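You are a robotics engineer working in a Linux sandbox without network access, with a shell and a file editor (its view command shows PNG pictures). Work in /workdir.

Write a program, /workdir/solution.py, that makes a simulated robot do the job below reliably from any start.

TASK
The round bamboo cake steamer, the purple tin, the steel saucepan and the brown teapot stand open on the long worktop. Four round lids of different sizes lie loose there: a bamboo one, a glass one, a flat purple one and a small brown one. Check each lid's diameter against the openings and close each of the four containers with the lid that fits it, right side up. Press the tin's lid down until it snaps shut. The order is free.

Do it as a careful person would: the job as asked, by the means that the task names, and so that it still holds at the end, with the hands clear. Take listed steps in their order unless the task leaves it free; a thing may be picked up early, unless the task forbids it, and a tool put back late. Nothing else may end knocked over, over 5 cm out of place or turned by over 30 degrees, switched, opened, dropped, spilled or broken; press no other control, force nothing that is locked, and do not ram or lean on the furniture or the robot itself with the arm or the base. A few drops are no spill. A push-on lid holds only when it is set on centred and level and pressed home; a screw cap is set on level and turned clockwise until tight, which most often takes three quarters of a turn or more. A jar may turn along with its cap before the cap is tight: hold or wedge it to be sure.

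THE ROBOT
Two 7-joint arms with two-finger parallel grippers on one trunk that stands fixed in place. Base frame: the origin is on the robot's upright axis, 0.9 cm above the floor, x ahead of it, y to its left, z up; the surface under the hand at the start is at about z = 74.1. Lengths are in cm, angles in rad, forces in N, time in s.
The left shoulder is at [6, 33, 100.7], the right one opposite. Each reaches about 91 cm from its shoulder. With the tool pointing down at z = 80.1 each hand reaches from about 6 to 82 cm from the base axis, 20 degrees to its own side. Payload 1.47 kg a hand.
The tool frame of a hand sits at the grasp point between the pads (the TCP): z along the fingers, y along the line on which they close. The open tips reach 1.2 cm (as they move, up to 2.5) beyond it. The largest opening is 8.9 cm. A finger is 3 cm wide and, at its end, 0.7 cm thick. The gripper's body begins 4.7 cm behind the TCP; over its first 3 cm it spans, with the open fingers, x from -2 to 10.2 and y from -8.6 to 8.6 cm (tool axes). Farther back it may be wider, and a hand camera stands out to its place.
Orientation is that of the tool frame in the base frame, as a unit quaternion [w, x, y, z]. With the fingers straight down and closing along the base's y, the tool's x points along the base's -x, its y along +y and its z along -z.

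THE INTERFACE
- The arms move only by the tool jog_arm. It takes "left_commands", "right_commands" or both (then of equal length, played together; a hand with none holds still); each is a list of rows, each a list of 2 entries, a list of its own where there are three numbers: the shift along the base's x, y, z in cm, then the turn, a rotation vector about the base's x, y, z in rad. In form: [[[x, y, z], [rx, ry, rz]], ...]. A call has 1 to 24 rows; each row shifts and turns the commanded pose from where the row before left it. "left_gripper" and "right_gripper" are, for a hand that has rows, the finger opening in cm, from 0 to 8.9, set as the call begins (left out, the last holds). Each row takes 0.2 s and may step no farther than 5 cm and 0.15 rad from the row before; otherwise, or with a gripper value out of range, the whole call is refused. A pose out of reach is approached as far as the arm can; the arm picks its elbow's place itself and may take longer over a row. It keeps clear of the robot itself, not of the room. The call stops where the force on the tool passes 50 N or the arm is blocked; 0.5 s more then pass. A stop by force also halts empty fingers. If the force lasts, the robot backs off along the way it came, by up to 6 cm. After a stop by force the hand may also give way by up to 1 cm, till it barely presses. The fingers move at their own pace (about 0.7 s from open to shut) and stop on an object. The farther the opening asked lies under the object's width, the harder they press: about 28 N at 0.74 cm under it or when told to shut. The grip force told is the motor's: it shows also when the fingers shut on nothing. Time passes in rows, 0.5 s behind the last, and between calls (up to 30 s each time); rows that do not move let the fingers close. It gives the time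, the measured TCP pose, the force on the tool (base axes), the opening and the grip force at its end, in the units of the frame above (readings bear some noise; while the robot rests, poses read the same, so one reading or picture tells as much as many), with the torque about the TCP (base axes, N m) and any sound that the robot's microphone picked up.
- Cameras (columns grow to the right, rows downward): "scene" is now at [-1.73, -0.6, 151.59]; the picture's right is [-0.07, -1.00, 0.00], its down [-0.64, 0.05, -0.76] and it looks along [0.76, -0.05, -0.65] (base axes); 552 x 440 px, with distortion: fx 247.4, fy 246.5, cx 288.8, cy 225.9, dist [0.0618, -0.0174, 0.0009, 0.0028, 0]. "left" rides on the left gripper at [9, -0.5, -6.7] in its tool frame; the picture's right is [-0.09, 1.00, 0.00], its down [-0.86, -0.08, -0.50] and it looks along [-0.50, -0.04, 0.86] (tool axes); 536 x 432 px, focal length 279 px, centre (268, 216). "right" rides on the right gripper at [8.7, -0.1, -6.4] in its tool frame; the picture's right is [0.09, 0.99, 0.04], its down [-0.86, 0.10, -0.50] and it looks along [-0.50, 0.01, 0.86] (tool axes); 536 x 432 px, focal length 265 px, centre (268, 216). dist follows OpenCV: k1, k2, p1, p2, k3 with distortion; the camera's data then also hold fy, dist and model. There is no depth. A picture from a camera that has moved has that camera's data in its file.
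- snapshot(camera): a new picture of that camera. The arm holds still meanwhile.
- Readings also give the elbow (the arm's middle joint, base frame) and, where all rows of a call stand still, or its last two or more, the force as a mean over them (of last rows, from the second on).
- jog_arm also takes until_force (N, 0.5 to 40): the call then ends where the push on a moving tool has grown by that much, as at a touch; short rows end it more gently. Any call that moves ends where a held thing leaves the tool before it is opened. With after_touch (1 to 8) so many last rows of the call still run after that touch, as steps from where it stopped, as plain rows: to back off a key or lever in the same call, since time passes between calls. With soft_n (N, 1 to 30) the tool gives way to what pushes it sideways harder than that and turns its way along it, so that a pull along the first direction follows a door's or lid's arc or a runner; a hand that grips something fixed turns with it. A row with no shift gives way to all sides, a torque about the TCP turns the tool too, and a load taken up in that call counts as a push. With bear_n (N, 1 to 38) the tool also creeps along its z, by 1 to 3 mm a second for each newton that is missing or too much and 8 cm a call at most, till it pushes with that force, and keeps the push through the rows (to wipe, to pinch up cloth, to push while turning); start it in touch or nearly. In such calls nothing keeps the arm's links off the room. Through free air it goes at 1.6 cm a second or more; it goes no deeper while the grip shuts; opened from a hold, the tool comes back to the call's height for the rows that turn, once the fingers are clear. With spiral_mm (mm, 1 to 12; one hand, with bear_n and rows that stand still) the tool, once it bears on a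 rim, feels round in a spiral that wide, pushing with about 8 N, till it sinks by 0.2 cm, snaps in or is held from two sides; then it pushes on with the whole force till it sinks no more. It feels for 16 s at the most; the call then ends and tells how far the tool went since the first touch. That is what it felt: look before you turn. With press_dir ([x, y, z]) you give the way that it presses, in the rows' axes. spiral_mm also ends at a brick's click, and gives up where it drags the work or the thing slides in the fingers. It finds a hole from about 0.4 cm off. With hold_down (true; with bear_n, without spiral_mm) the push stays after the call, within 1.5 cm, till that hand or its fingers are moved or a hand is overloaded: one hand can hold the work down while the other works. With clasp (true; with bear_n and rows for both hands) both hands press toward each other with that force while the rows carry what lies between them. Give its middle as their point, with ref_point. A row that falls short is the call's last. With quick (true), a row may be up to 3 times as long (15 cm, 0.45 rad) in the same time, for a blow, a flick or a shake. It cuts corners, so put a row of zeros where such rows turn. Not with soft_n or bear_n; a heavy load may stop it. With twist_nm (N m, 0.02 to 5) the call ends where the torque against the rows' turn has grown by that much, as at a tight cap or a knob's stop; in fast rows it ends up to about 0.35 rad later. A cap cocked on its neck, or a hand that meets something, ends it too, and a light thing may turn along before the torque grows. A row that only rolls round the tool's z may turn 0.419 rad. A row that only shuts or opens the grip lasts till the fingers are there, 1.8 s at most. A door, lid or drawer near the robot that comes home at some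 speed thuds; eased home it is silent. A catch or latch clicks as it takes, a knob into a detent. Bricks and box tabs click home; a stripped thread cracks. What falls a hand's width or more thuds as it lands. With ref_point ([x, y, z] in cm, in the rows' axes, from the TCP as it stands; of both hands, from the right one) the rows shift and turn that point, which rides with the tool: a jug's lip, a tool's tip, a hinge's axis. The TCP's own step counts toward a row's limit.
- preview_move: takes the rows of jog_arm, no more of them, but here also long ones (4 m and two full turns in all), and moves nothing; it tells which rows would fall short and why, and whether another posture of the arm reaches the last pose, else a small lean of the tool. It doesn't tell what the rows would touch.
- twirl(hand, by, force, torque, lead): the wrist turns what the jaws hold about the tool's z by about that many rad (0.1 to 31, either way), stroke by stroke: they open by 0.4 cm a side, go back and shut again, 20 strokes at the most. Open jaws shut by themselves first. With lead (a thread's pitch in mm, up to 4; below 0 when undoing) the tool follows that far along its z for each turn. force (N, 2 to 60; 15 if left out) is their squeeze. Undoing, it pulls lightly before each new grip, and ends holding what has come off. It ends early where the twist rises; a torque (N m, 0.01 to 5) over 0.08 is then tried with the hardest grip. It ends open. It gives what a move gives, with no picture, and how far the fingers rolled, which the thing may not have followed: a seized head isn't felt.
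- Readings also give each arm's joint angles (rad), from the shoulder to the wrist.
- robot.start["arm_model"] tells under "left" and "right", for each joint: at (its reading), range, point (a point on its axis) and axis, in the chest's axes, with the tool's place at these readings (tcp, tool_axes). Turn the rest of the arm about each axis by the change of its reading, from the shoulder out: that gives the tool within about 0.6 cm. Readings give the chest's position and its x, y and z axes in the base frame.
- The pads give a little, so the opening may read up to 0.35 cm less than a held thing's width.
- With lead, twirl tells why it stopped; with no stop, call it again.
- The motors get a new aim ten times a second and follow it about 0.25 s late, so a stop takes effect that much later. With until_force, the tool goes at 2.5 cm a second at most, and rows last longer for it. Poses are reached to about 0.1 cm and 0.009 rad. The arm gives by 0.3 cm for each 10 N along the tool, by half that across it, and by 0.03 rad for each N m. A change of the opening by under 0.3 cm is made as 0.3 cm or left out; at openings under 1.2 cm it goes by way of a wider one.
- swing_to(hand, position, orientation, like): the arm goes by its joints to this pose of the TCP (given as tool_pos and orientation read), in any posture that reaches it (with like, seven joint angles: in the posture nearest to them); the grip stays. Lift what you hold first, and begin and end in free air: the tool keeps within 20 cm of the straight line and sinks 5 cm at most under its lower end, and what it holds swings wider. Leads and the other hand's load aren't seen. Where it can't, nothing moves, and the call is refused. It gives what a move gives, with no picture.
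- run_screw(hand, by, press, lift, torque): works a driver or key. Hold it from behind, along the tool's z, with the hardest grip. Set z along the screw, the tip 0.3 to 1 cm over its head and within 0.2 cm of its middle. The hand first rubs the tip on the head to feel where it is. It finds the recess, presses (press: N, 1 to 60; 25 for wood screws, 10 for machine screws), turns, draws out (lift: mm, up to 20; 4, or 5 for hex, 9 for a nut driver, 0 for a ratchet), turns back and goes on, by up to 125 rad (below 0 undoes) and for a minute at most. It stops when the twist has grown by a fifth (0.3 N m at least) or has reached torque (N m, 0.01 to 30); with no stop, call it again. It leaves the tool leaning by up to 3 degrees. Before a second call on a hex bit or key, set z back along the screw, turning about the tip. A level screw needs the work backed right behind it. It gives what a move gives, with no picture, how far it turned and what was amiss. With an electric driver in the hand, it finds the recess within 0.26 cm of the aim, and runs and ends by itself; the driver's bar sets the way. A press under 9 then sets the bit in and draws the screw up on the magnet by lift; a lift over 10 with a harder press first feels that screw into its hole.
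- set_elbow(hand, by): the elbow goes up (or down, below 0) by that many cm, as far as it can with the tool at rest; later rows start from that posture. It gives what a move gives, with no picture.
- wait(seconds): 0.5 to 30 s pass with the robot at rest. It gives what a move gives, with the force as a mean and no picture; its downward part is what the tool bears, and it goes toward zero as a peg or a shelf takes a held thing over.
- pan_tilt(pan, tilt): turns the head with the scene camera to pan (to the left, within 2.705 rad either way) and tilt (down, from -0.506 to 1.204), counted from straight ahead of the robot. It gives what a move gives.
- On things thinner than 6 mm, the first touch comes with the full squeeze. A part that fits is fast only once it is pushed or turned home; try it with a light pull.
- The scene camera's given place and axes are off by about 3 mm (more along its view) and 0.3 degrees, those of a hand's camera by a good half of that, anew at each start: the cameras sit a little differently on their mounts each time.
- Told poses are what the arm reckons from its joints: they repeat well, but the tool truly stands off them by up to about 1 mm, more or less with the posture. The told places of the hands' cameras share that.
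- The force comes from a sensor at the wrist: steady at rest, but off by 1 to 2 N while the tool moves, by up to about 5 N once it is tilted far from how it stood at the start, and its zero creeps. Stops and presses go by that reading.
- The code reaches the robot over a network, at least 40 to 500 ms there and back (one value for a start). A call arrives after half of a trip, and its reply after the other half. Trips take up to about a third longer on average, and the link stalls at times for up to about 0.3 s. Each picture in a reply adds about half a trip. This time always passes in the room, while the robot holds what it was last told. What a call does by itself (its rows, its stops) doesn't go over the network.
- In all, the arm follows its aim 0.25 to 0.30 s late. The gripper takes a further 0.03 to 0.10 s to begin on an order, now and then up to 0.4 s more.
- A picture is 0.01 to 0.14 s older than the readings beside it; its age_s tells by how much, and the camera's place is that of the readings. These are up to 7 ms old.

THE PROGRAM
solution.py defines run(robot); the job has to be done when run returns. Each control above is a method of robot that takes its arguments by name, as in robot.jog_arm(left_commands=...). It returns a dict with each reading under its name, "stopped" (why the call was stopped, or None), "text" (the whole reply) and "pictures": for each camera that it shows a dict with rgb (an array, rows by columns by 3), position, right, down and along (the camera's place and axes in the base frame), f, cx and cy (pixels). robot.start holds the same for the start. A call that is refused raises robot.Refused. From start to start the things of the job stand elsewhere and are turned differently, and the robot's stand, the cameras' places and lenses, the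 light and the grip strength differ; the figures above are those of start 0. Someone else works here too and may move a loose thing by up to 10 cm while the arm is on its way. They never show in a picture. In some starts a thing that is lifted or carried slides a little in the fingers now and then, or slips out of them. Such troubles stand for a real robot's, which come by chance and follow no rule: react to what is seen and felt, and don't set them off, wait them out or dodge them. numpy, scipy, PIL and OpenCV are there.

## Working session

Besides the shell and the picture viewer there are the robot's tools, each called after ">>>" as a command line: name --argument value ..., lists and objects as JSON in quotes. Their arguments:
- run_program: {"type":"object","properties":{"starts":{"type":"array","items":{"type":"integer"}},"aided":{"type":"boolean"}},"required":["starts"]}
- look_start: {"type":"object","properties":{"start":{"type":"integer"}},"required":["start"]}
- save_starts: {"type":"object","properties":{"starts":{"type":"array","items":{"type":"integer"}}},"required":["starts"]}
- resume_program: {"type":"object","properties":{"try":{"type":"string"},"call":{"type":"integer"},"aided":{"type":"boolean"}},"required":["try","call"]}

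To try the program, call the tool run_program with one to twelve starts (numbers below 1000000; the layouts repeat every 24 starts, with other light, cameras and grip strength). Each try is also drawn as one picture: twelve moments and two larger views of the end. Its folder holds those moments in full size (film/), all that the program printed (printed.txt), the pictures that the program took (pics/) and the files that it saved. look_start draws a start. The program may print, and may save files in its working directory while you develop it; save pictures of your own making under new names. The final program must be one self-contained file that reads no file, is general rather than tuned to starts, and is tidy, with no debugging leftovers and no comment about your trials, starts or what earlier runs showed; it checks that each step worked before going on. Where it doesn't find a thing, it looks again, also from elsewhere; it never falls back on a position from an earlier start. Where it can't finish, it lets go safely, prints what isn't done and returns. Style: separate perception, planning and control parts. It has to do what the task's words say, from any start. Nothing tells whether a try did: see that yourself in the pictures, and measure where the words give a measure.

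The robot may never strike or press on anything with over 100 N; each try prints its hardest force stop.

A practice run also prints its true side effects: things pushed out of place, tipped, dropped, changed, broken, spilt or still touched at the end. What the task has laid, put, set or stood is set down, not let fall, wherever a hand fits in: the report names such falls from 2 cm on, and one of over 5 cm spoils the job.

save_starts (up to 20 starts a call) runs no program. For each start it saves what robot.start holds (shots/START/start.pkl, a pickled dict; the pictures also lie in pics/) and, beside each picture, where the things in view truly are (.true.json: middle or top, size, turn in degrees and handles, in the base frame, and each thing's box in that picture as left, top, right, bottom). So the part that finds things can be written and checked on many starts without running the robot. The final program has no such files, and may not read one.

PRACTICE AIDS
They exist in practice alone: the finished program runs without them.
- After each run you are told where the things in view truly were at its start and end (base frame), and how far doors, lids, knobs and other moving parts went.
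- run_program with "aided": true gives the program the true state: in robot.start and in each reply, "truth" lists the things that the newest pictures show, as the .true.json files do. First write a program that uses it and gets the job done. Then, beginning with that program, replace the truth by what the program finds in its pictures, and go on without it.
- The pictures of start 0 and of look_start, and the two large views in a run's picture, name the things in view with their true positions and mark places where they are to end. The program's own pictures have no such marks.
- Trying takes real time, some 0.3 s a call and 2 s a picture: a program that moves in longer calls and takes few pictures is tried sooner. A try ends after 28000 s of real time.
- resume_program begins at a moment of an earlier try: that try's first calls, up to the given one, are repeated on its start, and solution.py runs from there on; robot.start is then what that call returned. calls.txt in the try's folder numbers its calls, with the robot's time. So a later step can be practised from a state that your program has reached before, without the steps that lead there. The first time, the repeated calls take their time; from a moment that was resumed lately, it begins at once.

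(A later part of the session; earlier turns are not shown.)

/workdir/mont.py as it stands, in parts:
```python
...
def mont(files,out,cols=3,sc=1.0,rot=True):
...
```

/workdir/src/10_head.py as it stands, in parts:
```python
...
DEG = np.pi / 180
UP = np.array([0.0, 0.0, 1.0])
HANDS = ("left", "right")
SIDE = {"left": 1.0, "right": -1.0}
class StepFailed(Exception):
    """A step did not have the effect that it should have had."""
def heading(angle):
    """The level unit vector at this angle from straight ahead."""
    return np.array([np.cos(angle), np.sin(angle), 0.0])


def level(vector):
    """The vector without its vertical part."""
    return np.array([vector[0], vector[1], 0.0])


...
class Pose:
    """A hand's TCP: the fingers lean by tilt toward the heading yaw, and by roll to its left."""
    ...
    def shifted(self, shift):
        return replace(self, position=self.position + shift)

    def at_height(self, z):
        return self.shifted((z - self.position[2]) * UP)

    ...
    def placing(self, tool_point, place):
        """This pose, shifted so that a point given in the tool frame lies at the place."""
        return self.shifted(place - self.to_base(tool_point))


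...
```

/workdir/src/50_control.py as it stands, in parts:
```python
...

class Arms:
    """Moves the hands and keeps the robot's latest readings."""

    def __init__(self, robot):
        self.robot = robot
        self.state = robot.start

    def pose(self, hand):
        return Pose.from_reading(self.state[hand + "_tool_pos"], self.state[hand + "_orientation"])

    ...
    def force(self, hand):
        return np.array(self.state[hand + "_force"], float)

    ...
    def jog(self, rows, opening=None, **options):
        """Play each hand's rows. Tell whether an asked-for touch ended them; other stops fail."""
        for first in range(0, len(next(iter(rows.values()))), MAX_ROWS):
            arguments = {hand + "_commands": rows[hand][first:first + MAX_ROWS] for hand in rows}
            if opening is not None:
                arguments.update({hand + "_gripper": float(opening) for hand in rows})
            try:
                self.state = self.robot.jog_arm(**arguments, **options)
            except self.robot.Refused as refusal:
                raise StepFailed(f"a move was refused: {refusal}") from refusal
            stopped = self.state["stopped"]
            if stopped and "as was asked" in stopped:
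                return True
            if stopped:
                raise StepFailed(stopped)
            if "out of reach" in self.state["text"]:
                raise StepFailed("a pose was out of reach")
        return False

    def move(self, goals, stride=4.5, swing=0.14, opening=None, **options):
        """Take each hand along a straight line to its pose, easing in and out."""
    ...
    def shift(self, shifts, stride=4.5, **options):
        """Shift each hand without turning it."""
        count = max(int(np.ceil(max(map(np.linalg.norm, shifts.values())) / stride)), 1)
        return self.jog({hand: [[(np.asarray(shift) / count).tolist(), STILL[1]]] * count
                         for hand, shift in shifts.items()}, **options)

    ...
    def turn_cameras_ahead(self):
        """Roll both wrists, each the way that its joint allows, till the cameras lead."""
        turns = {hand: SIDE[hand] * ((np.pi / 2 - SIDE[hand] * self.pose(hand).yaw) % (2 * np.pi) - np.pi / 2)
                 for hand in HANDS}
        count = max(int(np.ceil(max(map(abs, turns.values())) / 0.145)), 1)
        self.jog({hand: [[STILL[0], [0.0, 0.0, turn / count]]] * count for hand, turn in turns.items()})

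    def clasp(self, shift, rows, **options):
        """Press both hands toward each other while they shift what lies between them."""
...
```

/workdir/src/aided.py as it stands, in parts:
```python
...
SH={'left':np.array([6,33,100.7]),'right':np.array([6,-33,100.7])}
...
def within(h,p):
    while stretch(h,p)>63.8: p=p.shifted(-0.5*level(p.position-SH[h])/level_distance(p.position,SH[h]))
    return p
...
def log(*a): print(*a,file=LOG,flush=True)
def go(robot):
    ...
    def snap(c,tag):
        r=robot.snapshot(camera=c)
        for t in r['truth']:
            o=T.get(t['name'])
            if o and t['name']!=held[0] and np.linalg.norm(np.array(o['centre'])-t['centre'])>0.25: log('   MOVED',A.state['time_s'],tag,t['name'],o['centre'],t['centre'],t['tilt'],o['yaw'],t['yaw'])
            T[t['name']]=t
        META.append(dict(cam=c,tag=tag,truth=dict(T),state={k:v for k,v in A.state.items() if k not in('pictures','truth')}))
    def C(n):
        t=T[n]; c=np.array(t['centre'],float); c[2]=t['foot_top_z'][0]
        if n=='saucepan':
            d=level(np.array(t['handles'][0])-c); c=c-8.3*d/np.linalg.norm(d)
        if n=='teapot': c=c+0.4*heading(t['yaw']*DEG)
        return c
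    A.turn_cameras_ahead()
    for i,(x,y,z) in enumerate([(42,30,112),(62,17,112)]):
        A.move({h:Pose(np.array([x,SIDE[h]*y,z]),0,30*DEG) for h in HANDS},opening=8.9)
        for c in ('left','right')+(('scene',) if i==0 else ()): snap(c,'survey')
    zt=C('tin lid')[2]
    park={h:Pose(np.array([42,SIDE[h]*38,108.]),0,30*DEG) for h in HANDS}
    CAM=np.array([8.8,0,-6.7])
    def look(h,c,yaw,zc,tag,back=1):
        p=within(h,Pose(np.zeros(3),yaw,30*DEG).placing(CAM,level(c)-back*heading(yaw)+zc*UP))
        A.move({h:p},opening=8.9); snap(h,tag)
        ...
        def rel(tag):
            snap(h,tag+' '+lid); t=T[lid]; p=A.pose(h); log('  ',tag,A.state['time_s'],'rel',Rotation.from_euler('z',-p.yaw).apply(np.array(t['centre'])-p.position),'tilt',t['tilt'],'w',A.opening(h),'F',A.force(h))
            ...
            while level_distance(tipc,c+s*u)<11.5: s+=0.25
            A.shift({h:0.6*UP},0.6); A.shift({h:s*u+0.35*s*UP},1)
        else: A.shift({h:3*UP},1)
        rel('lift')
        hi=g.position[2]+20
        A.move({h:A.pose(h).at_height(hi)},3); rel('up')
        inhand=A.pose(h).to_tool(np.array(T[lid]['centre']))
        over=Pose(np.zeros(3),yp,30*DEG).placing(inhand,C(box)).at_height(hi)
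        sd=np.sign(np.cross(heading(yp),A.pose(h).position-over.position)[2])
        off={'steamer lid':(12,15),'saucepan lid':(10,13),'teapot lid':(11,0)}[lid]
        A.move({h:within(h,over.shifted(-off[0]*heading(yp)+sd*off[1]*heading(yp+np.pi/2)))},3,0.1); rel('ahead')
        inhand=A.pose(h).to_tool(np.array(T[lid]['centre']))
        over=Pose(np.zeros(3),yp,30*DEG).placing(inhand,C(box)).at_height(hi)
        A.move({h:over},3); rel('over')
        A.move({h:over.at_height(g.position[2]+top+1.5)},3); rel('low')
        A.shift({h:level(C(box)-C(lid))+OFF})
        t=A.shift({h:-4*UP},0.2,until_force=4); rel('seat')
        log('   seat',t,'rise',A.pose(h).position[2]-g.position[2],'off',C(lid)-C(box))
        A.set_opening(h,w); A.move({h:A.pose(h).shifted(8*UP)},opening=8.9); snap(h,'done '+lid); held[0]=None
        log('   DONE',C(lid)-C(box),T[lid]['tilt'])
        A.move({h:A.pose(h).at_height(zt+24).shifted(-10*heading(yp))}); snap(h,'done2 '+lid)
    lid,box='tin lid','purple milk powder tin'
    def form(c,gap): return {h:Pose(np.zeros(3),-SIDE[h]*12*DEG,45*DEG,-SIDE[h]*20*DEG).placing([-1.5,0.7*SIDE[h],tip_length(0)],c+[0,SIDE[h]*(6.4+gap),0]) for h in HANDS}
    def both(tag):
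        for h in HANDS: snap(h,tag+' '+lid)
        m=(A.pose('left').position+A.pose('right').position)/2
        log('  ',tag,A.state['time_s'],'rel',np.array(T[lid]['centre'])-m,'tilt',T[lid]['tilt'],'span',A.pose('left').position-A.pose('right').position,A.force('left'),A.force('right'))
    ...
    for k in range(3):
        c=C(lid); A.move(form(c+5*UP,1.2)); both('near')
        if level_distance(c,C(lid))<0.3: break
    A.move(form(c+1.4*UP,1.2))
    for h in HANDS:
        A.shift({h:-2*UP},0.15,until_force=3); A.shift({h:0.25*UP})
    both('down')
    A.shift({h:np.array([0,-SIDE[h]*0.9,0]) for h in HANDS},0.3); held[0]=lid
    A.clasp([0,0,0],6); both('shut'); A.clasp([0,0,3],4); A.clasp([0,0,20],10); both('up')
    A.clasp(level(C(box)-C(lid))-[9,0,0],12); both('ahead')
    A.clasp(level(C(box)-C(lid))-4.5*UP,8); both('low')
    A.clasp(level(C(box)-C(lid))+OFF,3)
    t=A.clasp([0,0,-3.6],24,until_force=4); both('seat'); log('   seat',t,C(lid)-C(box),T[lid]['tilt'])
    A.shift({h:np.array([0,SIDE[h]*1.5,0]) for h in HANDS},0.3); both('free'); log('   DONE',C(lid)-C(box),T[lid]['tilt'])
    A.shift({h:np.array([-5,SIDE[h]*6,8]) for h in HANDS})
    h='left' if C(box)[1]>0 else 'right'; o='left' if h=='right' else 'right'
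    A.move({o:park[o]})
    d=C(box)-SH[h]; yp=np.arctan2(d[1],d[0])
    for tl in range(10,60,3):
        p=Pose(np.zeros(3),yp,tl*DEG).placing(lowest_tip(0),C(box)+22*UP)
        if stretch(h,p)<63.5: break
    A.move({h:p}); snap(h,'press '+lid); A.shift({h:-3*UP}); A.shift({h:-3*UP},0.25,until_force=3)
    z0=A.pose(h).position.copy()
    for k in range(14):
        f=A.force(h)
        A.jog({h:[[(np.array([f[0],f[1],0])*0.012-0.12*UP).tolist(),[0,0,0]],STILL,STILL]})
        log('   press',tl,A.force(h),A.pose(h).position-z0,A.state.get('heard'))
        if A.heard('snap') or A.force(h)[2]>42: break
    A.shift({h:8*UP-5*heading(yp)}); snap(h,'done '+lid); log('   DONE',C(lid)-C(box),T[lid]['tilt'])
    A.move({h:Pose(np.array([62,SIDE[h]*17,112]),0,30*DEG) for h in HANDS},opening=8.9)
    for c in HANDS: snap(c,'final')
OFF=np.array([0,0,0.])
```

```bash
cd /workdir; cat > ds.py <<'E'
import pickle,glob,json,cv2,numpy as np
def load(run):
    M=pickle.load(open(run+'/meta.pkl','rb'))
    fs=[f for f in sorted(glob.glob(run+'/pics/*.png')) if not f.split('/')[-1].startswith('000')]
    assert len(fs)==len(M),(len(fs),len(M))
    for m,f in zip(M,fs):
        assert m['cam'] in f
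        m['file']=f
    return M
def pic(m):
    f=m if isinstance(m,str) else m['file']
    p=json.load(open(f[:-4]+'.json'))
    p={k:(np.array(v) if isinstance(v,list) else v) for k,v in p.items()}
    p['rgb']=cv2.imread(f)[:,:,::-1].copy()
    return p
E
python3 - <<'E'
from ds import *
for s in range(4):
    M=load(f'runs/009_start{s}')
    for m in M:
        if 'tin lid' in m['tag'] and m['cam']=='left' and m['tag'].split()[0] in('box','shut','up','low'): print(s,m['tag'],*[np.round(m['state'][h+'_joint angles'],2).tolist()+np.round(m['state'][h+'_elbow']).tolist() for h in('left','right')])
E
python3 - <<'E'
import sys; sys.path.insert(0,'/workdir')
from ds import *; from mont import mont
M=load('/workdir/runs/009_start3')
fs=[m['file'] for m in M if m['tag'].split()[0] in('ahead','low')]+[m['file'] for m in load('/workdir/runs/009_start0') if m['tag']=='low tin lid']
mont(fs,'/workdir/v/a.png',4,0.8)
E
```

```text
0 box tin lid [2.65, -0.47, -2.33, 1.89, -0.19, 0.12, 0.23, 22.0, 37.0, 125.0] [2.9, -0.63, -2.38, 1.64, -0.87, 0.25, 0.94, 26.0, -34.0, 122.0]
0 shut tin lid [2.42, -0.78, -2.29, 2.65, 0.03, -0.77, -0.32, 26.0, 45.0, 119.0] [2.82, -0.98, -2.1, 2.08, -2.4, 0.7, 2.3, 32.0, -37.0, 115.0]
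0 up tin lid [0.98, -0.44, -0.78, 2.66, -0.06, -0.0, 0.12, 4.0, 42.0, 129.0] [2.44, -0.62, -1.61, 2.11, -1.61, 0.61, 1.76, 22.0, -40.0, 125.0]
0 low tin lid [2.95, -0.76, -2.61, 1.48, -0.16, 0.18, 0.16, 30.0, 35.0, 119.0] [2.88, -1.23, -1.92, 1.14, -1.45, 0.62, 0.92, 34.0, -35.0, 109.0]
1 box tin lid [0.7, 0.3, -0.15, 1.96, 0.29, 0.04, 0.23, 17.0, 25.0, 127.0] [2.05, -0.3, -1.78, 2.23, 0.11, 0.05, -0.03, 15.0, -39.0, 128.0]
1 shut tin lid [2.79, -0.79, -2.26, 2.74, 0.31, -1.05, -0.25, 29.0, 37.0, 119.0] [0.21, 0.66, 0.58, 2.57, 0.45, -0.95, 0.04, 26.0, -26.0, 121.0]
2 box tin lid [0.65, 0.22, -0.46, 1.94, 1.11, 0.36, -0.76, 16.0, 28.0, 128.0] [0.51, 0.41, 0.0, 1.75, 0.16, 0.14, 0.3, 20.0, -25.0, 125.0]
2 shut tin lid [2.01, -1.2, -1.82, 2.69, 0.55, -0.87, -1.12, 22.0, 56.0, 110.0] [1.48, 0.84, -0.83, 2.23, -0.32, -0.55, 1.39, 12.0, -9.0, 118.0]
3 box tin lid [0.94, 0.17, -0.69, 2.06, 1.19, 0.3, -0.81, 14.0, 28.0, 129.0] [0.56, 0.32, -0.03, 1.92, 0.27, 0.07, 0.21, 18.0, -26.0, 127.0]
3 shut tin lid [1.95, -1.09, -1.96, 2.93, 0.27, -0.95, -0.89, 20.0, 56.0, 112.0] [1.77, 0.91, -0.96, 2.37, -0.26, -0.58, 1.53, 5.0, -8.0, 116.0]
3 up tin lid [0.29, -0.74, -0.06, 2.88, 0.79, 0.26, -0.53, -9.0, 38.0, 126.0] [2.58, 0.26, -1.79, 2.37, -0.36, 0.04, 1.19, 3.0, -25.0, 129.0]
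3 low tin lid [0.5, 0.48, -0.29, 1.73, 1.23, 0.31, -0.84, 22.0, 26.0, 124.0] [0.45, 0.65, 0.02, 1.55, 0.27, 0.11, 0.15, 26.0, -23.0, 121.0]
```

View /workdir/v/a.png

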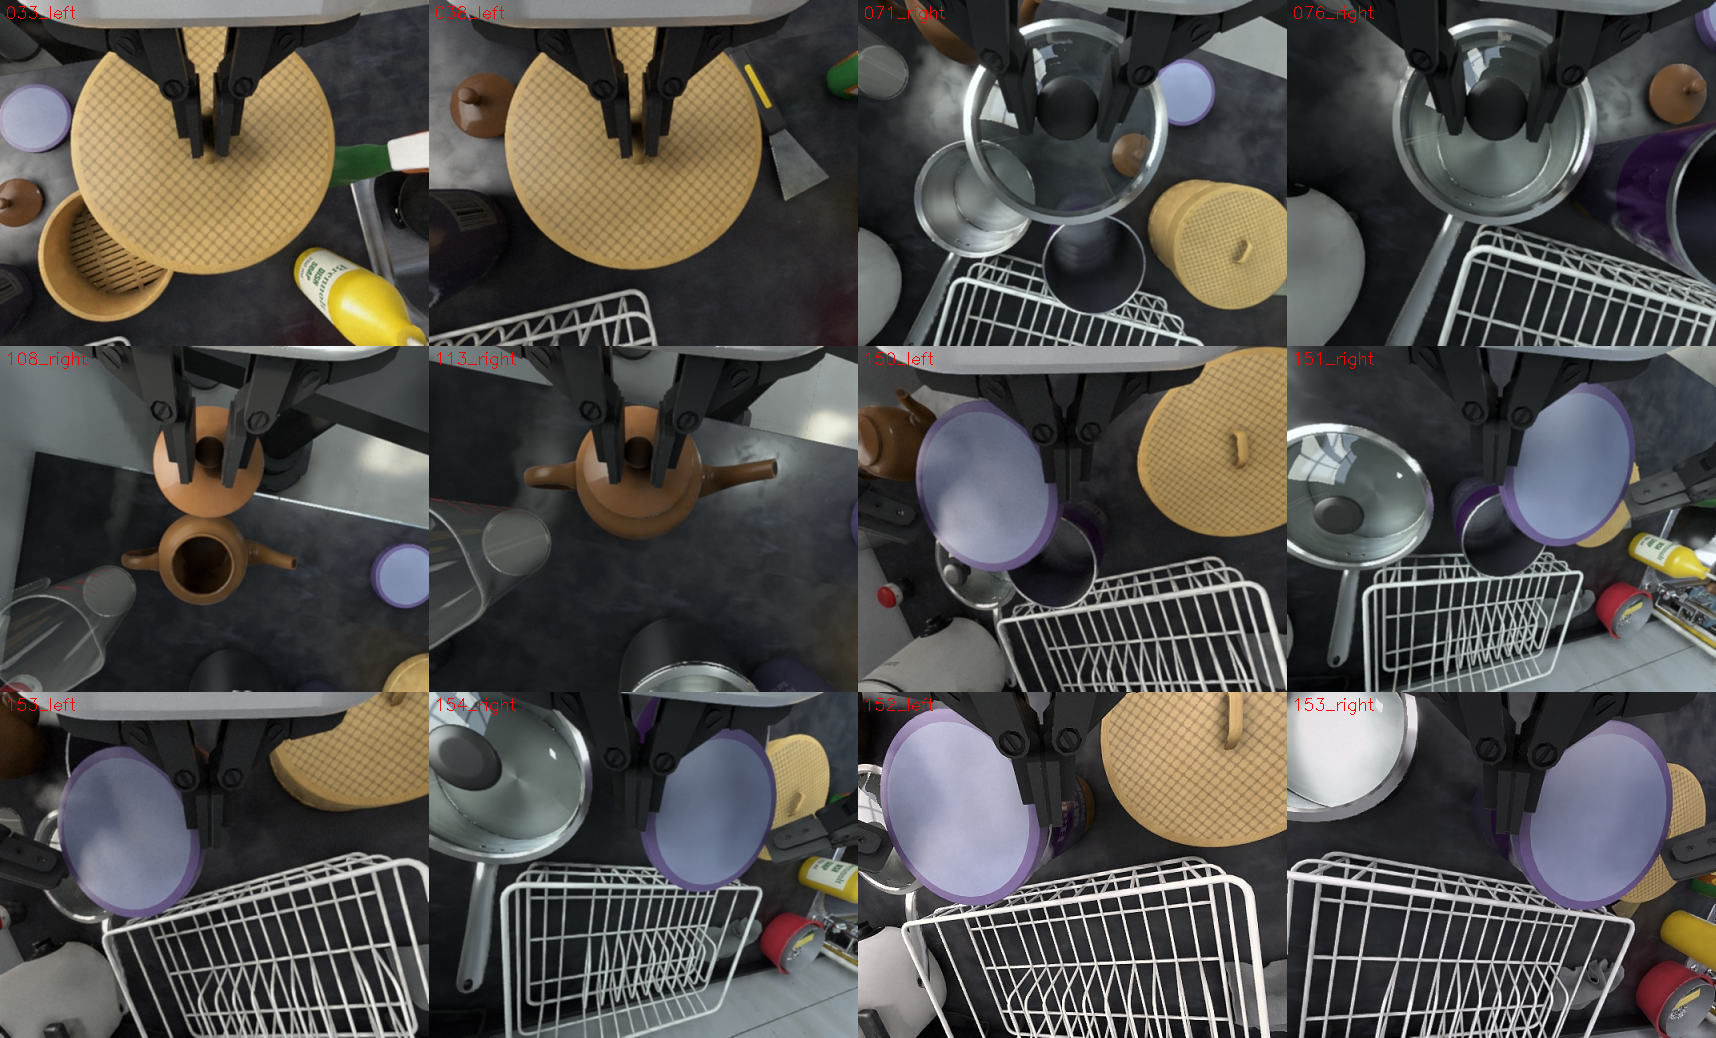

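```bash
cd /workdir; tail -5 runs/009_start1/calls.txt; python3 - <<'E'
from ds import *
for s in range(4):
    T=load(f'runs/009_start{s}')[-1]['truth']
    print(s,[(n,t['centre'][:2],t['size']) for n,t in T.items() if any(k in n for k in('spray','soap','jug','bamboo','rack'))])
E
cd src; cat > e4.py <<'E'
def run(robot):
    A=Arms(robot)
    for n in (10,24):
        rows=[[[0,0,20/n],[0,0,0]]]*n
        r=robot.preview_move(left_commands=rows,right_commands=rows); print(n,r)
    for k in range(4):
        try: A.clasp([0,0,5],8)
        except StepFailed as e: print([l for l in A.state['text'].split('\n') if 'reach' in l])
        print(np.round(A.pose('left').position-A.pose('right').position,2),*[np.round(A.state[h+'_joint angles'],2).tolist() for h in HANDS])
E
cat 10_head.py 50_control.py e4.py > ../solution.py
```

```text
121 147.7 s jog_arm
122 147.8 s snapshot
123 148.0 s snapshot
124 149.6 s jog_arm
125 152.2 s jog_armTraceback (most recent call last):
  File "<stdin>", line 4, in <module>
KeyError: 'size'
```

>>> resume_program --try "009_start1" --call 124

```text
start 1: the program ran to its end; ended at 159 s after 6 calls; force stops 0; side effects: powder tin/cap is still touched; picture: runs/010_start1/film.png
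truly, at the start (base frame, cm): steamer lid middle [51.7, 23.7, 77.0], turned -12.0 degrees; bamboo steamer middle [72.7, 14.0, 78.0], turned -76.0 degrees; purple milk powder tin middle [74.3, -9.7, 82.8], turned -75.0 degrees; teapot lid middle [58.6, -4.8, 76.4], turned -95.0 degrees; teapot middle [43.6, -37.7, 80.3], turned -27.0 degrees; saucepan lid middle [46.4, -17.8, 77.3], turned -95.0 degrees; saucepan middle [78.0, -30.9, 79.3], turned -3.0 degrees; tin lid middle [46.4, 4.3, 75.0], turned -95.0 degrees
truly, at the end (base frame, cm): steamer lid middle [72.7, 14.0, 83.3], turned -17.0 degrees; bamboo steamer middle [72.7, 14.0, 78.0], turned -76.0 degrees; purple milk powder tin middle [74.3, -9.7, 82.8], turned -75.0 degrees; teapot lid middle [44.0, -37.9, 87.3], turned -131.0 degrees; teapot middle [43.6, -37.7, 80.3], turned -27.0 degrees; saucepan lid middle [69.7, -30.4, 85.9], turned -112.0 degrees; saucepan middle [78.0, -30.9, 79.3], turned -3.0 degrees; tin lid middle [46.4, 4.2, 97.8], turned -95.0 degrees; top drawer middle [56.8, 2.4, 61.4], slid to 0.0 (shut 0.0, open 38.0); blunt wok scraper middle [80.2, 30.9, 75.3], turned -24.0 degrees
truly, parts that move: dial turns from 0 (shut) to 355 (open) degrees: 0 at the start, 0 to 0 on the way, 0 at the end; top drawer slides from 0 (shut) to 380 (open) mm: 0 at the start, 0 to 0 on the way, 0 at the end; middle drawer slides from 0 (shut) to 380 (open) mm: 0 at the start, 0 to 0 on the way, 0 at the end; right sink cupboard door turns from 0 (shut) to 88 (open) degrees: 0 at the start, 0 to 0 on the way, 0 at the end; food cupboard door turns from 0 (shut) to 88 (open) degrees: 0 at the start, 0 to 0 on the way, 0 at the end
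10 {'stopped': None, 'text': 'every row is in reach', 'every row is in reach': '', 'pictures': {}}
24 {'stopped': None, 'text': 'every row is in reach', 'every row is in reach': '', 'pictures': {}}
[-4.000e-02  1.534e+01 -1.000e-02] [2.49, -0.39, -1.9, 2.83, 0.43, -0.74, -0.11] [0.17, 0.31, 0.67, 2.65, 0.57, -0.68, 0.06]
[ 0.13 15.33 -0.07] [1.82, -0.26, -1.19, 2.83, 0.54, -0.52, -0.11] [0.15, 0.07, 0.69, 2.66, 0.63, -0.47, 0.07]
[-1.000e-02  1.542e+01 -5.000e-02] [1.3, -0.32, -0.56, 2.73, 1.08, -0.34, -0.55] [0.08, -0.13, 0.75, 2.63, 0.75, -0.25, 0.01]
[ 3.000e-02  1.546e+01 -1.000e-02] [1.37, -0.37, -0.58, 2.42, 2.01, -0.4, -1.52] [0.0, -0.33, 0.78, 2.59, 0.74, -0.02, 0.05]
```

```bash
cd /workdir/src; python3 - <<'E'
s=open('50_control.py').read()
s=s.replace('''            if "out of reach" in self.state["text"]:
                raise StepFailed("a pose was out of reach")''','''            if "out of reach" in self.state["text"]:
                raise FellShort("a pose was out of reach")''')
s=s.replace('''class Arms:''','''class FellShort(StepFailed):
    """An arm could not follow its rows."""


class Arms:''')
open('50_control.py','w').write(s)
s=open('aided.py').read()
s=s.replace("""        A.move({h:over},3); rel('over')
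        A.move({h:over.at_height(g.position[2]+top+1.5)},3); rel('low')
        A.shift({h:level(C(box)-C(lid))+OFF})
        t=A.shift({h:-4*UP},0.2,until_force=4); rel('seat')
""","""        d=C(box)-SH[other]; wy=np.arctan2(d[1],d[0])-SIDE[other]*25*DEG
        A.move({other:Pose(np.zeros(3),wy,68*DEG).placing(CAM,C(box)-34*heading(wy)+39*UP)},opening=8.9); snap(other,'wahead '+lid)
        A.move({h:over},3)
        A.move({h:over.at_height(g.position[2]+top+2.5)},3); rel('low'); snap(other,'wlow '+lid)
        OFF=rng.choice([0.25,0.4,0.6])*heading(rng.uniform(0,6.28)); log('   OFF',OFF,np.linalg.norm(OFF))
        A.shift({h:level(C(box)-C(lid))+OFF})
        t=A.shift({h:-4.5*UP},0.2,until_force=4); rel('seat'); snap(other,'wseat '+lid)
""")
s=s.replace("snap(h,'done '+lid); held[0]=None","snap(h,'done '+lid); snap(other,'wdone '+lid); held[0]=None")
s=s.replace("sd=np.sign(np.cross(heading(yp),A.pose(h).position-over.position)[2])","sd=-SIDE[h]")
s=s.replace("    A.turn_cameras_ahead()\n","""    A.turn_cameras_ahead(); rng=np.random.default_rng(int(robot.start['pictures']['left']['f']*10))
    def carry(d):
        mid=lambda:(A.pose('left').position+A.pose('right').position)/2
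        goal=mid()+d
        for k in range(4):
            d=goal-mid()
            try: return A.clasp(d,int(np.linalg.norm(d)/0.8)+1)
            except FellShort: log('   SHORT',A.pose('left').position-A.pose('right').position)
""")
s=s.replace("A.clasp([0,0,3],4); A.clasp([0,0,20],10)","carry(23*UP)")
s=s.replace("A.clasp(level(C(box)-C(lid))-[9,0,0],12); both('ahead')","carry(level(C(box)-C(lid))-[9,0,0]); both('ahead'); snap('scene','sahead '+lid)\n    carry(level(C(box)-C(lid))); both('over')")
s=s.replace("A.clasp(level(C(box)-C(lid))-4.5*UP,8); both('low')","carry(level(C(box)-C(lid))-3.5*UP); both('low'); snap('scene','slow '+lid)\n    OFF=rng.choice([0.15,0.25,0.4])*heading(rng.uniform(0,6.28)); log('   OFF',OFF,np.linalg.norm(OFF))")
s=s.replace("A.clasp(level(C(box)-C(lid))+OFF,3)","A.clasp(level(C(box)-C(lid))+OFF-1.5*UP,3)")
s=s.replace("np.array([f[0],f[1],0])*0.012-0.12*UP","np.array([f[0],f[1],0])*0.02-0.4*UP")
s=s.replace("A.shift({h:8*UP-5*heading(yp)})","A.move({h:A.pose(h).shifted(2*UP)},0.5); log('   off',A.force(h),A.pose(h).position-z0); A.move({h:within(h,A.pose(h).shifted(6*UP))})")
s=s.replace("OFF=np.array([0,0,0.])\n","")
open('aided.py','w').write(s)
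E
cat 10_head.py 50_control.py aided.py > ../solution.py
```

```text
(no output)
```

>>> run_program --starts '[4,5,6,7,9,10,11,26]' --aided true

```text
start 4: the program crashed; ended at 234 s after 170 calls; force stops 0; side effects: powder tin/cap is still touched; picture: runs/011_start4/film.png
truly, at the start (base frame, cm): steamer lid middle [51.4, 32.4, 78.5], turned 10.0 degrees; bamboo steamer middle [74.9, 16.3, 79.5], turned -97.0 degrees; purple milk powder tin middle [76.7, -5.1, 84.4], turned -93.0 degrees; teapot lid middle [64.6, -1.2, 78.0], turned 77.0 degrees; teapot middle [49.0, -35.9, 81.9], turned -77.0 degrees; saucepan lid middle [50.1, -15.8, 78.9], turned -93.0 degrees; saucepan middle [83.3, -24.9, 80.9], turned -16.0 degrees; tin lid middle [49.2, 6.3, 76.6], turned -93.0 degrees
truly, at the end (base frame, cm): steamer lid middle [74.7, 16.4, 84.9], turned -14.0 degrees; bamboo steamer middle [74.9, 16.3, 79.5], turned -97.0 degrees; purple milk powder tin middle [76.7, -5.1, 84.4], turned -93.0 degrees; teapot middle [49.0, -35.9, 81.9], turned -77.0 degrees; saucepan lid middle [75.2, -22.5, 87.5], turned -40.0 degrees; saucepan middle [83.3, -24.9, 80.9], turned -17.0 degrees; tin lid middle [77.0, -5.2, 92.5], turned -94.0 degrees; dish rack middle [102.9, -5.4, 81.8], turned -93.0 degrees; top drawer middle [59.6, 4.8, 63.0], slid to 0.0 (shut 0.0, open 38.0); spray bottle trigger middle [79.8, 58.8, 98.5], turned to -0.0 degrees (shut 0.0, open 20.0)
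truly, parts that move: top drawer slides from 0 (shut) to 380 (open) mm: 0 at the start, 0 to 0 on the way, 0 at the end; dish soap pump slides from 0 (shut) to 13 (open) mm: -0 at the start, -0 to -0 on the way, -0 at the end; right sink cupboard door turns from 0 (shut) to 88 (open) degrees: 0 at the start, 0 to 0 on the way, 0 at the end; spray bottle trigger turns from 0 (shut) to 20 (open) degrees: -0 at the start, -0 to -0 on the way, -0 at the end; rice cooker heat dial turns from 210 (shut) to 0 (open) degrees: 210 at the start, 210 to 210 on the way, 210 at the end; dial turns from 0 (shut) to 355 (open) degrees: 0 at the start, 0 to 0 on the way, 0 at the end; middle drawer slides from 0 (shut) to 380 (open) mm: 0 at the start, 0 to 0 on the way, 0 at the end; food cupboard door turns from 0 (shut) to 88 (open) degrees: 0 at the start, 0 to 0 on the way, 0 at the end
Traceback (most recent call last):
  File "solution.py", line 212, in run
    try: go(robot)
         ~~^^^^^^^
  File "solution.py", line 343, in go
    A.jog({h:[[(np.array([f[0],f[1],0])*0.02-0.4*UP).tolist(),[0,0,0]],STILL,STILL]})
    ~~~~~^^^^^^^^^^^^^^^^^^^^^^^^^^^^^^^^^^^^^^^^^^^^^^^^^^^^^^^^^^^^^^^^^^^^^^^^^^^^
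  File "solution.py", line 157, in jog
    raise StepFailed(stopped)
<run_path>.StepFailed: stopped in row 3 (right hand): the arm was blocked; the commanded pose is now the measured one

start 5: the program crashed; ended at 32 s after 22 calls; force stops 0; side effects: none; picture: runs/011_start5/film.png
truly, at the start (base frame, cm): steamer lid middle [50.4, 27.6, 77.9], turned -91.0 degrees; bamboo steamer middle [74.5, 16.3, 78.9], turned -88.0 degrees; purple milk powder tin middle [74.6, -6.6, 83.7], turned 152.0 degrees; teapot lid middle [60.7, -1.7, 77.3], turned -91.0 degrees; teapot middle [49.5, -36.0, 81.2], turned -103.0 degrees; saucepan lid middle [49.4, -15.4, 78.2], turned -91.0 degrees; saucepan middle [82.5, -25.2, 80.2], turned -2.0 degrees; tin lid middle [47.9, 6.6, 75.9], turned -91.0 degrees
truly, at the end (base frame, cm): steamer lid middle [50.3, 27.6, 77.9], turned -91.0 degrees; bamboo steamer middle [74.5, 16.3, 78.9], turned -88.0 degrees; purple milk powder tin middle [74.6, -6.6, 83.7], turned 152.0 degrees; teapot lid middle [60.7, -1.7, 77.3], turned -91.0 degrees; teapot middle [49.5, -36.0, 81.2], turned -103.0 degrees; saucepan lid middle [49.4, -15.4, 78.2], turned -91.0 degrees; saucepan middle [82.5, -25.2, 80.2], turned -2.0 degrees; tin lid middle [47.9, 6.6, 75.9], turned -91.0 degrees; blunt wok scraper middle [77.5, 33.1, 76.2], turned -16.0 degrees; top drawer middle [58.4, 5.4, 62.3], slid to 0.0 (shut 0.0, open 38.0); measuring jug middle [58.1, -59.5, 82.6], turned -132.0 degrees; spray bottle middle [80.2, 55.8, 88.8], turned -100.0 degrees; middle drawer middle [58.3, 5.4, 47.5], slid to 0.0 (shut 0.0, open 38.0)
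truly, parts that move: top drawer slides from 0 (shut) to 380 (open) mm: 0 at the start, 0 to 0 on the way, 0 at the end; dish soap pump slides from 0 (shut) to 13 (open) mm: -0 at the start, -0 to -0 on the way, -0 at the end; middle drawer slides from 0 (shut) to 380 (open) mm: 0 at the start, 0 to 0 on the way, 0 at the end; right sink cupboard door turns from 0 (shut) to 88 (open) degrees: 0 at the start, 0 to 0 on the way, 0 at the end
Traceback (most recent call last):
  File "solution.py", line 212, in run
    try: go(robot)
         ~~^^^^^^^
  File "solution.py", line 285, in go
    else: A.shift({h:3*UP},1)
          ~~~~~~~^^^^^^^^^^^^
  File "solution.py", line 183, in shift
    return self.jog({hand: [[(np.asarray(shift) / count).tolist(), STILL[1]]] * count
           ~~~~~~~~^^^^^^^^^^^^^^^^^^^^^^^^^^^^^^^^^^^^^^^^^^^^^^^^^^^^^^^^^^^^^^^^^^
  File "solution.py", line 157, in jog
    raise StepFailed(stopped)
<run_path>.StepFailed: stopped in row 3 (left hand): the held thing left the tool; the commanded pose is now the measured one

start 6: the program crashed; ended at 108 s after 94 calls; force stops 0; side effects: teapot lid was not pressed home; the hand isn't clear of teapot lid; picture: runs/011_start6/film.png
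truly, at the start (base frame, cm): steamer lid middle [46.3, 41.6, 78.3], turned 100.0 degrees; bamboo steamer middle [72.7, 23.0, 79.3], turned -77.0 degrees; purple milk powder tin middle [74.4, -1.2, 84.1], turned 5.0 degrees; teapot lid middle [61.1, 3.9, 77.7], turned -87.0 degrees; teapot middle [54.7, -29.8, 81.6], turned -101.0 degrees; saucepan lid middle [50.8, -10.6, 78.6], turned -87.0 degrees; saucepan middle [82.2, -18.5, 80.6], turned -5.0 degrees; tin lid middle [47.8, 11.3, 76.3], turned -87.0 degrees
truly, at the end (base frame, cm): steamer lid middle [72.2, 23.1, 85.1], turned -9.0 degrees; bamboo steamer middle [72.7, 23.0, 79.3], turned -77.0 degrees; purple milk powder tin middle [74.4, -1.2, 84.1], turned 5.0 degrees; teapot lid middle [61.1, 4.1, 77.7], turned -89.0 degrees; teapot middle [54.7, -29.8, 81.6], turned -101.0 degrees; saucepan lid middle [74.0, -17.6, 87.2], turned -30.0 degrees; saucepan middle [82.2, -18.5, 80.6], turned -6.0 degrees; tin lid middle [47.8, 11.3, 76.3], turned -87.0 degrees; top drawer middle [58.3, 10.7, 62.7], slid to 0.0 (shut 0.0, open 38.0); middle drawer middle [58.3, 10.7, 47.9], slid to 0.0 (shut 0.0, open 38.0); blunt wok scraper middle [71.4, 41.6, 76.7], turned -6.0 degrees; dish rack middle [102.3, 4.8, 81.7], turned -87.0 degrees
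truly, parts that move: top drawer slides from 0 (shut) to 380 (open) mm: 0 at the start, 0 to 0 on the way, 0 at the end; dish soap pump slides from 0 (shut) to 13 (open) mm: -0 at the start, -0 to -0 on the way, -0 at the end; right sink cupboard door turns from 0 (shut) to 88 (open) degrees: 0 at the start, 0 to 0 on the way, 0 at the end; spray bottle trigger turns from 0 (shut) to 20 (open) degrees: -0 at the start, -0 to -0 on the way, -0 at the end; dial turns from 0 (shut) to 355 (open) degrees: 0 at the start, 0 to 0 on the way, 0 at the end; rice cooker heat dial turns from 210 (shut) to 0 (open) degrees: 210 at the start, 210 to 210 on the way, 210 at the end; middle drawer slides from 0 (shut) to 380 (open) mm: 0 at the start, 0 to 0 on the way, 0 at the end; food cupboard door turns from 0 (shut) to 88 (open) degrees: 0 at the start, 0 to 0 on the way, 0 at the end
Traceback (most recent call last):
  File "solution.py", line 212, in run
    try: go(robot)
         ~~^^^^^^^
  File "solution.py", line 288, in go
    A.move({h:A.pose(h).at_height(hi)},3); rel('up')
    ~~~~~~^^^^^^^^^^^^^^^^^^^^^^^^^^^^^^^
  File "solution.py", line 178, in move
    return self.jog(rows, opening, **options)
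           ~~~~~~~~^^^^^^^^^^^^^^^^^^^^^^^^^^
  File "solution.py", line 157, in jog
    raise StepFailed(stopped)
<run_path>.StepFailed: stopped in row 1 (right hand): the held thing left the tool; the commanded pose is now the measured one

start 7: the program crashed; ended at 35 s after 22 calls; force stops 0; side effects: none; picture: runs/011_start7/film.png
truly, at the start (base frame, cm): steamer lid middle [43.7, 36.7, 78.0], turned 12.0 degrees; bamboo steamer middle [71.2, 19.4, 79.0], turned -102.0 degrees; purple milk powder tin middle [73.1, -1.1, 83.9], turned -89.0 degrees; teapot lid middle [58.1, 0.5, 77.5], turned -89.0 degrees; teapot middle [47.3, -34.6, 81.4], turned -76.0 degrees; saucepan lid middle [47.4, -13.7, 78.4], turned -89.0 degrees; saucepan middle [79.3, -22.3, 80.3], turned -2.0 degrees; tin lid middle [44.9, 8.2, 76.1], turned -89.0 degrees
truly, at the end (base frame, cm): steamer lid middle [43.8, 37.0, 78.0], turned 12.0 degrees; bamboo steamer middle [71.2, 19.4, 79.0], turned -102.0 degrees; purple milk powder tin middle [73.1, -1.1, 83.9], turned -89.0 degrees; teapot lid middle [58.1, 0.5, 77.5], turned -89.0 degrees; teapot middle [47.3, -34.6, 81.4], turned -76.0 degrees; saucepan lid middle [47.4, -13.7, 78.4], turned -89.0 degrees; saucepan middle [79.3, -22.3, 80.3], turned -2.0 degrees; blunt wok scraper middle [72.4, 35.6, 76.4], turned -8.0 degrees; tin lid middle [44.9, 8.2, 76.1], turned -89.0 degrees; spray bottle middle [72.2, 51.6, 88.9], turned -142.0 degrees; measuring jug middle [54.6, -57.9, 82.7], turned -130.0 degrees; top drawer middle [55.5, 7.5, 62.4], slid to 0.0 (shut 0.0, open 38.0); right sink cupboard door middle [36.0, 51.0, 47.1], turned to 0.0 degrees (shut 0.0, open 88.0); dial middle [70.8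, -52.8, 80.2], turned to 0.0 degrees (shut 0.0, open 355.0); yellow dish soap bottle middle [84.9, 51.2, 84.1], turned -52.0 degrees; kitchen timer middle [70.8, -52.8, 77.2], turned -98.0 degrees
truly, parts that move: dish soap pump slides from 0 (shut) to 13 (open) mm: -0 at the start, -0 to -0 on the way, -0 at the end; dial turns from 0 (shut) to 355 (open) degrees: 0 at the start, 0 to 0 on the way, 0 at the end; top drawer slides from 0 (shut) to 380 (open) mm: 0 at the start, 0 to 0 on the way, 0 at the end; right sink cupboard door turns from 0 (shut) to 88 (open) degrees: 0 at the start, 0 to 0 on the way, 0 at the end
Traceback (most recent call last):
  File "solution.py", line 212, in run
    try: go(robot)
         ~~^^^^^^^
  File "solution.py", line 285, in go
    else: A.shift({h:3*UP},1)
          ~~~~~~~^^^^^^^^^^^^
  File "solution.py", line 183, in shift
    return self.jog({hand: [[(np.asarray(shift) / count).tolist(), STILL[1]]] * count
           ~~~~~~~~^^^^^^^^^^^^^^^^^^^^^^^^^^^^^^^^^^^^^^^^^^^^^^^^^^^^^^^^^^^^^^^^^^
  File "solution.py", line 157, in jog
    raise StepFailed(stopped)
<run_path>.StepFailed: stopped in row 3 (left hand): the held thing left the tool; the commanded pose is now the measured one

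start 9: the program crashed; ended at 239 s after 170 calls; force stops 0; side effects: powder tin/cap is still touched; picture: runs/011_start9/film.png
truly, at the start (base frame, cm): steamer lid middle [47.0, 37.8, 78.4], turned 76.0 degrees; bamboo steamer middle [74.9, 21.6, 79.4], turned -74.0 degrees; purple milk powder tin middle [78.5, 3.1, 84.2], turned -173.0 degrees; teapot lid middle [64.0, 1.5, 77.8], turned -85.0 degrees; teapot middle [56.5, -32.9, 81.8], turned -66.0 degrees; saucepan lid middle [54.3, -13.4, 78.7], turned -85.0 degrees; saucepan middle [87.2, -20.9, 80.7], turned -3.0 degrees; tin lid middle [50.4, 8.4, 76.4], turned -85.0 degrees
truly, at the end (base frame, cm): steamer lid middle [74.3, 21.7, 85.3], turned -9.0 degrees; bamboo steamer middle [74.9, 21.6, 79.4], turned -74.0 degrees; purple milk powder tin middle [78.5, 3.2, 84.2], turned -172.0 degrees; teapot lid middle [56.9, -33.3, 88.8], turned -116.0 degrees; teapot middle [56.5, -32.9, 81.8], turned -66.0 degrees; saucepan lid middle [78.8, -20.6, 87.4], turned -30.0 degrees; saucepan middle [87.2, -20.9, 80.7], turned -3.0 degrees; tin lid middle [78.8, 2.9, 92.8], turned -85.0 degrees; dish rack middle [105.2, 4.0, 81.7], turned -85.0 degrees; measuring jug middle [64.2, -55.4, 83.1], turned -93.0 degrees; top drawer middle [61.0, 8.3, 62.8], slid to 0.0 (shut 0.0, open 38.0); blunt wok scraper middle [82.4, 39.3, 76.8], turned 10.0 degrees
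truly, parts that move: top drawer slides from 0 (shut) to 380 (open) mm: 0 at the start, 0 to 0 on the way, 0 at the end; dish soap pump slides from 0 (shut) to 13 (open) mm: -0 at the start, -0 to -0 on the way, -0 at the end; right sink cupboard door turns from 0 (shut) to 88 (open) degrees: 0 at the start, 0 to 0 on the way, 0 at the end; spray bottle trigger turns from 0 (shut) to 20 (open) degrees: -0 at the start, -0 to -0 on the way, -0 at the end; rice cooker heat dial turns from 210 (shut) to 0 (open) degrees: 210 at the start, 210 to 210 on the way, 210 at the end; dial turns from 0 (shut) to 355 (open) degrees: 0 at the start, 0 to 0 on the way, 0 at the end; middle drawer slides from 0 (shut) to 380 (open) mm: 0 at the start, 0 to 0 on the way, 0 at the end; food cupboard door turns from 0 (shut) to 88 (open) degrees: 0 at the start, 0 to 0 on the way, 0 at the end
Traceback (most recent call last):
  File "solution.py", line 212, in run
    try: go(robot)
         ~~^^^^^^^
  File "solution.py", line 343, in go
    A.jog({h:[[(np.array([f[0],f[1],0])*0.02-0.4*UP).tolist(),[0,0,0]],STILL,STILL]})
    ~~~~~^^^^^^^^^^^^^^^^^^^^^^^^^^^^^^^^^^^^^^^^^^^^^^^^^^^^^^^^^^^^^^^^^^^^^^^^^^^^
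  File "solution.py", line 157, in jog
    raise StepFailed(stopped)
<run_path>.StepFailed: stopped in row 3 (left hand): the arm was blocked; the commanded pose is now the measured one

start 10: the program crashed; ended at 217 s after 164 calls; force stops 0; side effects: none; picture: runs/011_start10/film.png
truly, at the start (base frame, cm): steamer lid middle [54.2, 35.5, 76.6], turned 123.0 degrees; bamboo steamer middle [79.5, 14.1, 77.6], turned -83.0 degrees; purple milk powder tin middle [78.2, -4.2, 82.5], turned -17.0 degrees; teapot lid middle [64.7, -3.8, 76.1], turned -94.0 degrees; teapot middle [46.2, -44.3, 80.0], turned -95.0 degrees; saucepan lid middle [52.8, -17.0, 77.0], turned -94.0 degrees; saucepan middle [85.4, -27.2, 78.9], turned -13.0 degrees; tin lid middle [52.2, 5.0, 74.7], turned -94.0 degrees
truly, at the end (base frame, cm): steamer lid middle [79.0, 14.5, 83.5], turned 165.0 degrees; bamboo steamer middle [79.5, 14.1, 77.6], turned -83.0 degrees; purple milk powder tin middle [78.2, -4.1, 82.5], turned -17.0 degrees; teapot lid middle [45.9, -44.7, 87.1], turned -133.0 degrees; teapot middle [46.2, -44.3, 80.0], turned -96.0 degrees; saucepan lid middle [76.9, -25.8, 85.9], turned -106.0 degrees; saucepan middle [85.4, -27.2, 78.9], turned -13.0 degrees; tin lid middle [78.2, -4.1, 90.7], turned -99.0 degrees; dish rack middle [105.7, -7.5, 80.0], turned -94.0 degrees; spray bottle trigger middle [82.1, 46.7, 96.6], turned to -0.0 degrees (shut 0.0, open 20.0); rice cooker heat dial middle [89.9, -50.6, 79.3], turned to 210.0 degrees (shut 210.0, open 0.0); top drawer middle [62.7, 3.3, 61.0], slid to 0.0 (shut 0.0, open 38.0)
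truly, parts that move: spray bottle trigger turns from 0 (shut) to 20 (open) degrees: -0 at the start, -0 to -0 on the way, -0 at the end; top drawer slides from 0 (shut) to 380 (open) mm: 0 at the start, 0 to 0 on the way, 0 at the end; right sink cupboard door turns from 0 (shut) to 88 (open) degrees: 0 at the start, 0 to 0 on the way, 0 at the end; rice cooker heat dial turns from 210 (shut) to 0 (open) degrees: 210 at the start, 210 to 210 on the way, 210 at the end; middle drawer slides from 0 (shut) to 380 (open) mm: 0 at the start, 0 to 0 on the way, 0 at the end; food cupboard door turns from 0 (shut) to 88 (open) degrees: 0 at the start, 0 to 0 on the way, 0 at the end; dial turns from 0 (shut) to 355 (open) degrees: 0 at the start, 0 to 0 on the way, 0 at the end
Traceback (most recent call last):
  File "solution.py", line 212, in run
    try: go(robot)
         ~~^^^^^^^
  File "solution.py", line 339, in go
    A.move({h:p}); snap(h,'press '+lid); A.shift({h:-3*UP}); A.shift({h:-3*UP},0.25,until_force=3)
    ~~~~~~^^^^^^^
  File "solution.py", line 178, in move
    return self.jog(rows, opening, **options)
           ~~~~~~~~^^^^^^^^^^^^^^^^^^^^^^^^^^
  File "solution.py", line 159, in jog
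    raise FellShort("a pose was out of reach")
<run_path>.FellShort: a pose was out of reach

start 11: the program ran to its end; ended at 236 s after 181 calls; force stops 0; side effects: none; picture: runs/011_start11/film.png
truly, at the start (base frame, cm): steamer lid middle [53.7, 34.4, 77.9], turned 130.0 degrees; bamboo steamer middle [78.0, 15.2, 78.9], turned -104.0 degrees; purple milk powder tin middle [81.2, -2.2, 83.7], turned 174.0 degrees; teapot lid middle [66.7, -0.7, 77.3], turned -179.0 degrees; teapot middle [53.3, -36.8, 81.3], turned -111.0 degrees; saucepan lid middle [52.3, -15.9, 78.2], turned -94.0 degrees; saucepan middle [85.8, -25.8, 80.2], turned -7.0 degrees; tin lid middle [51.8, 6.2, 75.9], turned -94.0 degrees
truly, at the end (base frame, cm): steamer lid middle [78.2, 15.8, 84.7], turned 166.0 degrees; bamboo steamer middle [78.0, 15.2, 78.9], turned -104.0 degrees; purple milk powder tin middle [81.0, -2.2, 83.7], turned 174.0 degrees; teapot lid middle [53.2, -37.0, 88.2], turned 151.0 degrees; teapot middle [53.3, -36.9, 81.3], turned -112.0 degrees; saucepan lid middle [77.5, -24.7, 86.8], turned -108.0 degrees; saucepan middle [85.7, -25.8, 80.2], turned -7.0 degrees; tin lid middle [81.0, -2.2, 91.8], turned -94.0 degrees; spray bottle trigger middle [74.6, 50.0, 97.8], turned to -0.0 degrees (shut 0.0, open 20.0); spray bottle middle [77.6, 47.8, 88.8], turned -35.0 degrees
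truly, parts that move: spray bottle trigger turns from 0 (shut) to 20 (open) degrees: -0 at the start, -0 to -0 on the way, -0 at the end; dish soap pump slides from 0 (shut) to 13 (open) mm: -0 at the start, -0 to -0 on the way, -0 at the end; top drawer slides from 0 (shut) to 380 (open) mm: 0 at the start, 0 to 0 on the way, 0 at the end; right sink cupboard door turns from 0 (shut) to 88 (open) degrees: 0 at the start, 0 to 0 on the way, 0 at the end; rice cooker heat dial turns from 210 (shut) to 0 (open) degrees: 210 at the start, 210 to 210 on the way, 210 at the end; dial turns from 0 (shut) to 355 (open) degrees: 0 at the start, 0 to 0 on the way, 0 at the end; middle drawer slides from 0 (shut) to 380 (open) mm: 0 at the start, 0 to 0 on the way, 0 at the end; food cupboard door turns from 0 (shut) to 88 (open) degrees: 0 at the start, 0 to 0 on the way, 0 at the end

start 26: the program crashed; ended at 96 s after 77 calls; force stops 0; side effects: none; picture: runs/011_start26/film.png
truly, at the start (base frame, cm): steamer lid middle [51.5, 33.4, 78.1], turned -177.0 degrees; bamboo steamer middle [75.5, 28.2, 79.1], turned -68.0 degrees; purple milk powder tin middle [79.1, 10.3, 83.9], turned -92.0 degrees; teapot lid middle [66.0, 11.3, 77.5], turned -87.0 degrees; teapot middle [57.5, -23.0, 81.4], turned -79.0 degrees; saucepan lid middle [55.0, -6.4, 78.4], turned -86.0 degrees; saucepan middle [89.6, -14.4, 80.4], turned 5.0 degrees; tin lid middle [51.6, 15.5, 76.1], turned -86.0 degrees
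truly, at the end (base frame, cm): steamer lid middle [75.3, 28.3, 84.4], turned 176.0 degrees; bamboo steamer middle [75.5, 28.2, 79.1], turned -68.0 degrees; purple milk powder tin middle [79.1, 10.3, 83.9], turned -92.0 degrees; teapot lid middle [66.0, 11.3, 77.5], turned -87.0 degrees; teapot middle [57.5, -23.0, 81.4], turned -79.0 degrees; saucepan lid middle [80.8, -15.4, 87.4], turned -28.0 degrees; saucepan middle [89.5, -14.4, 80.4], turned 5.0 degrees; tin lid middle [51.6, 15.5, 76.1], turned -86.0 degrees; measuring jug middle [68.4, -45.2, 82.8], turned -32.0 degrees; rice cooker heat dial middle [96.2, -34.8, 80.7], turned to 210.0 degrees (shut 210.0, open 0.0); dial middle [91.9, -44.1, 80.3], turned to 0.0 degrees (shut 0.0, open 355.0); kitchen timer middle [91.9, -44.1, 77.2], turned -144.0 degrees; rice cooker lid middle [109.2, -33.9, 97.0], turned -86.0 degrees; top drawer middle [62.1, 15.1, 62.5], slid to 0.0 (shut 0.0, open 38.0); rice cooker middle [109.2, -33.9, 85.0], turned -86.0 degrees
truly, parts that move: top drawer slides from 0 (shut) to 380 (open) mm: 0 at the start, 0 to 0 on the way, 0 at the end; middle drawer slides from 0 (shut) to 380 (open) mm: -0 at the start, -0 to -0 on the way, -0 at the end; right sink cupboard door turns from 0 (shut) to 88 (open) degrees: 0 at the start, 0 to 0 on the way, 0 at the end; spray bottle trigger turns from 0 (shut) to 20 (open) degrees: -0 at the start, -0 to -0 on the way, -0 at the end; dish soap pump slides from 0 (shut) to 13 (open) mm: -0 at the start, -0 to -0 on the way, -0 at the end; rice cooker heat dial turns from 210 (shut) to 0 (open) degrees: 210 at the start, 210 to 210 on the way, 210 at the end; dial turns from 0 (shut) to 355 (open) degrees: 0 at the start, 0 to 0 on the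 way, 0 at the end; food cupboard door turns from 0 (shut) to 88 (open) degrees: 0 at the start, 0 to 0 on the way, 0 at the end
Traceback (most recent call last):
  File "solution.py", line 212, in run
    try: go(robot)
         ~~^^^^^^^
  File "solution.py", line 306, in go
    A.move({h:A.pose(h).at_height(zt+24).shifted(-10*heading(yp))}); snap(h,'done2 '+lid)
    ~~~~~~^^^^^^^^^^^^^^^^^^^^^^^^^^^^^^^^^^^^^^^^^^^^^^^^^^^^^^^^^
  File "solution.py", line 178, in move
    return self.jog(rows, opening, **options)
           ~~~~~~~~^^^^^^^^^^^^^^^^^^^^^^^^^^
  File "solution.py", line 157, in jog
    raise StepFailed(stopped)
<run_path>.StepFailed: stopped in row 4 (right hand): the arm was blocked (forearm on something outside); the commanded pose is now the measured one
```

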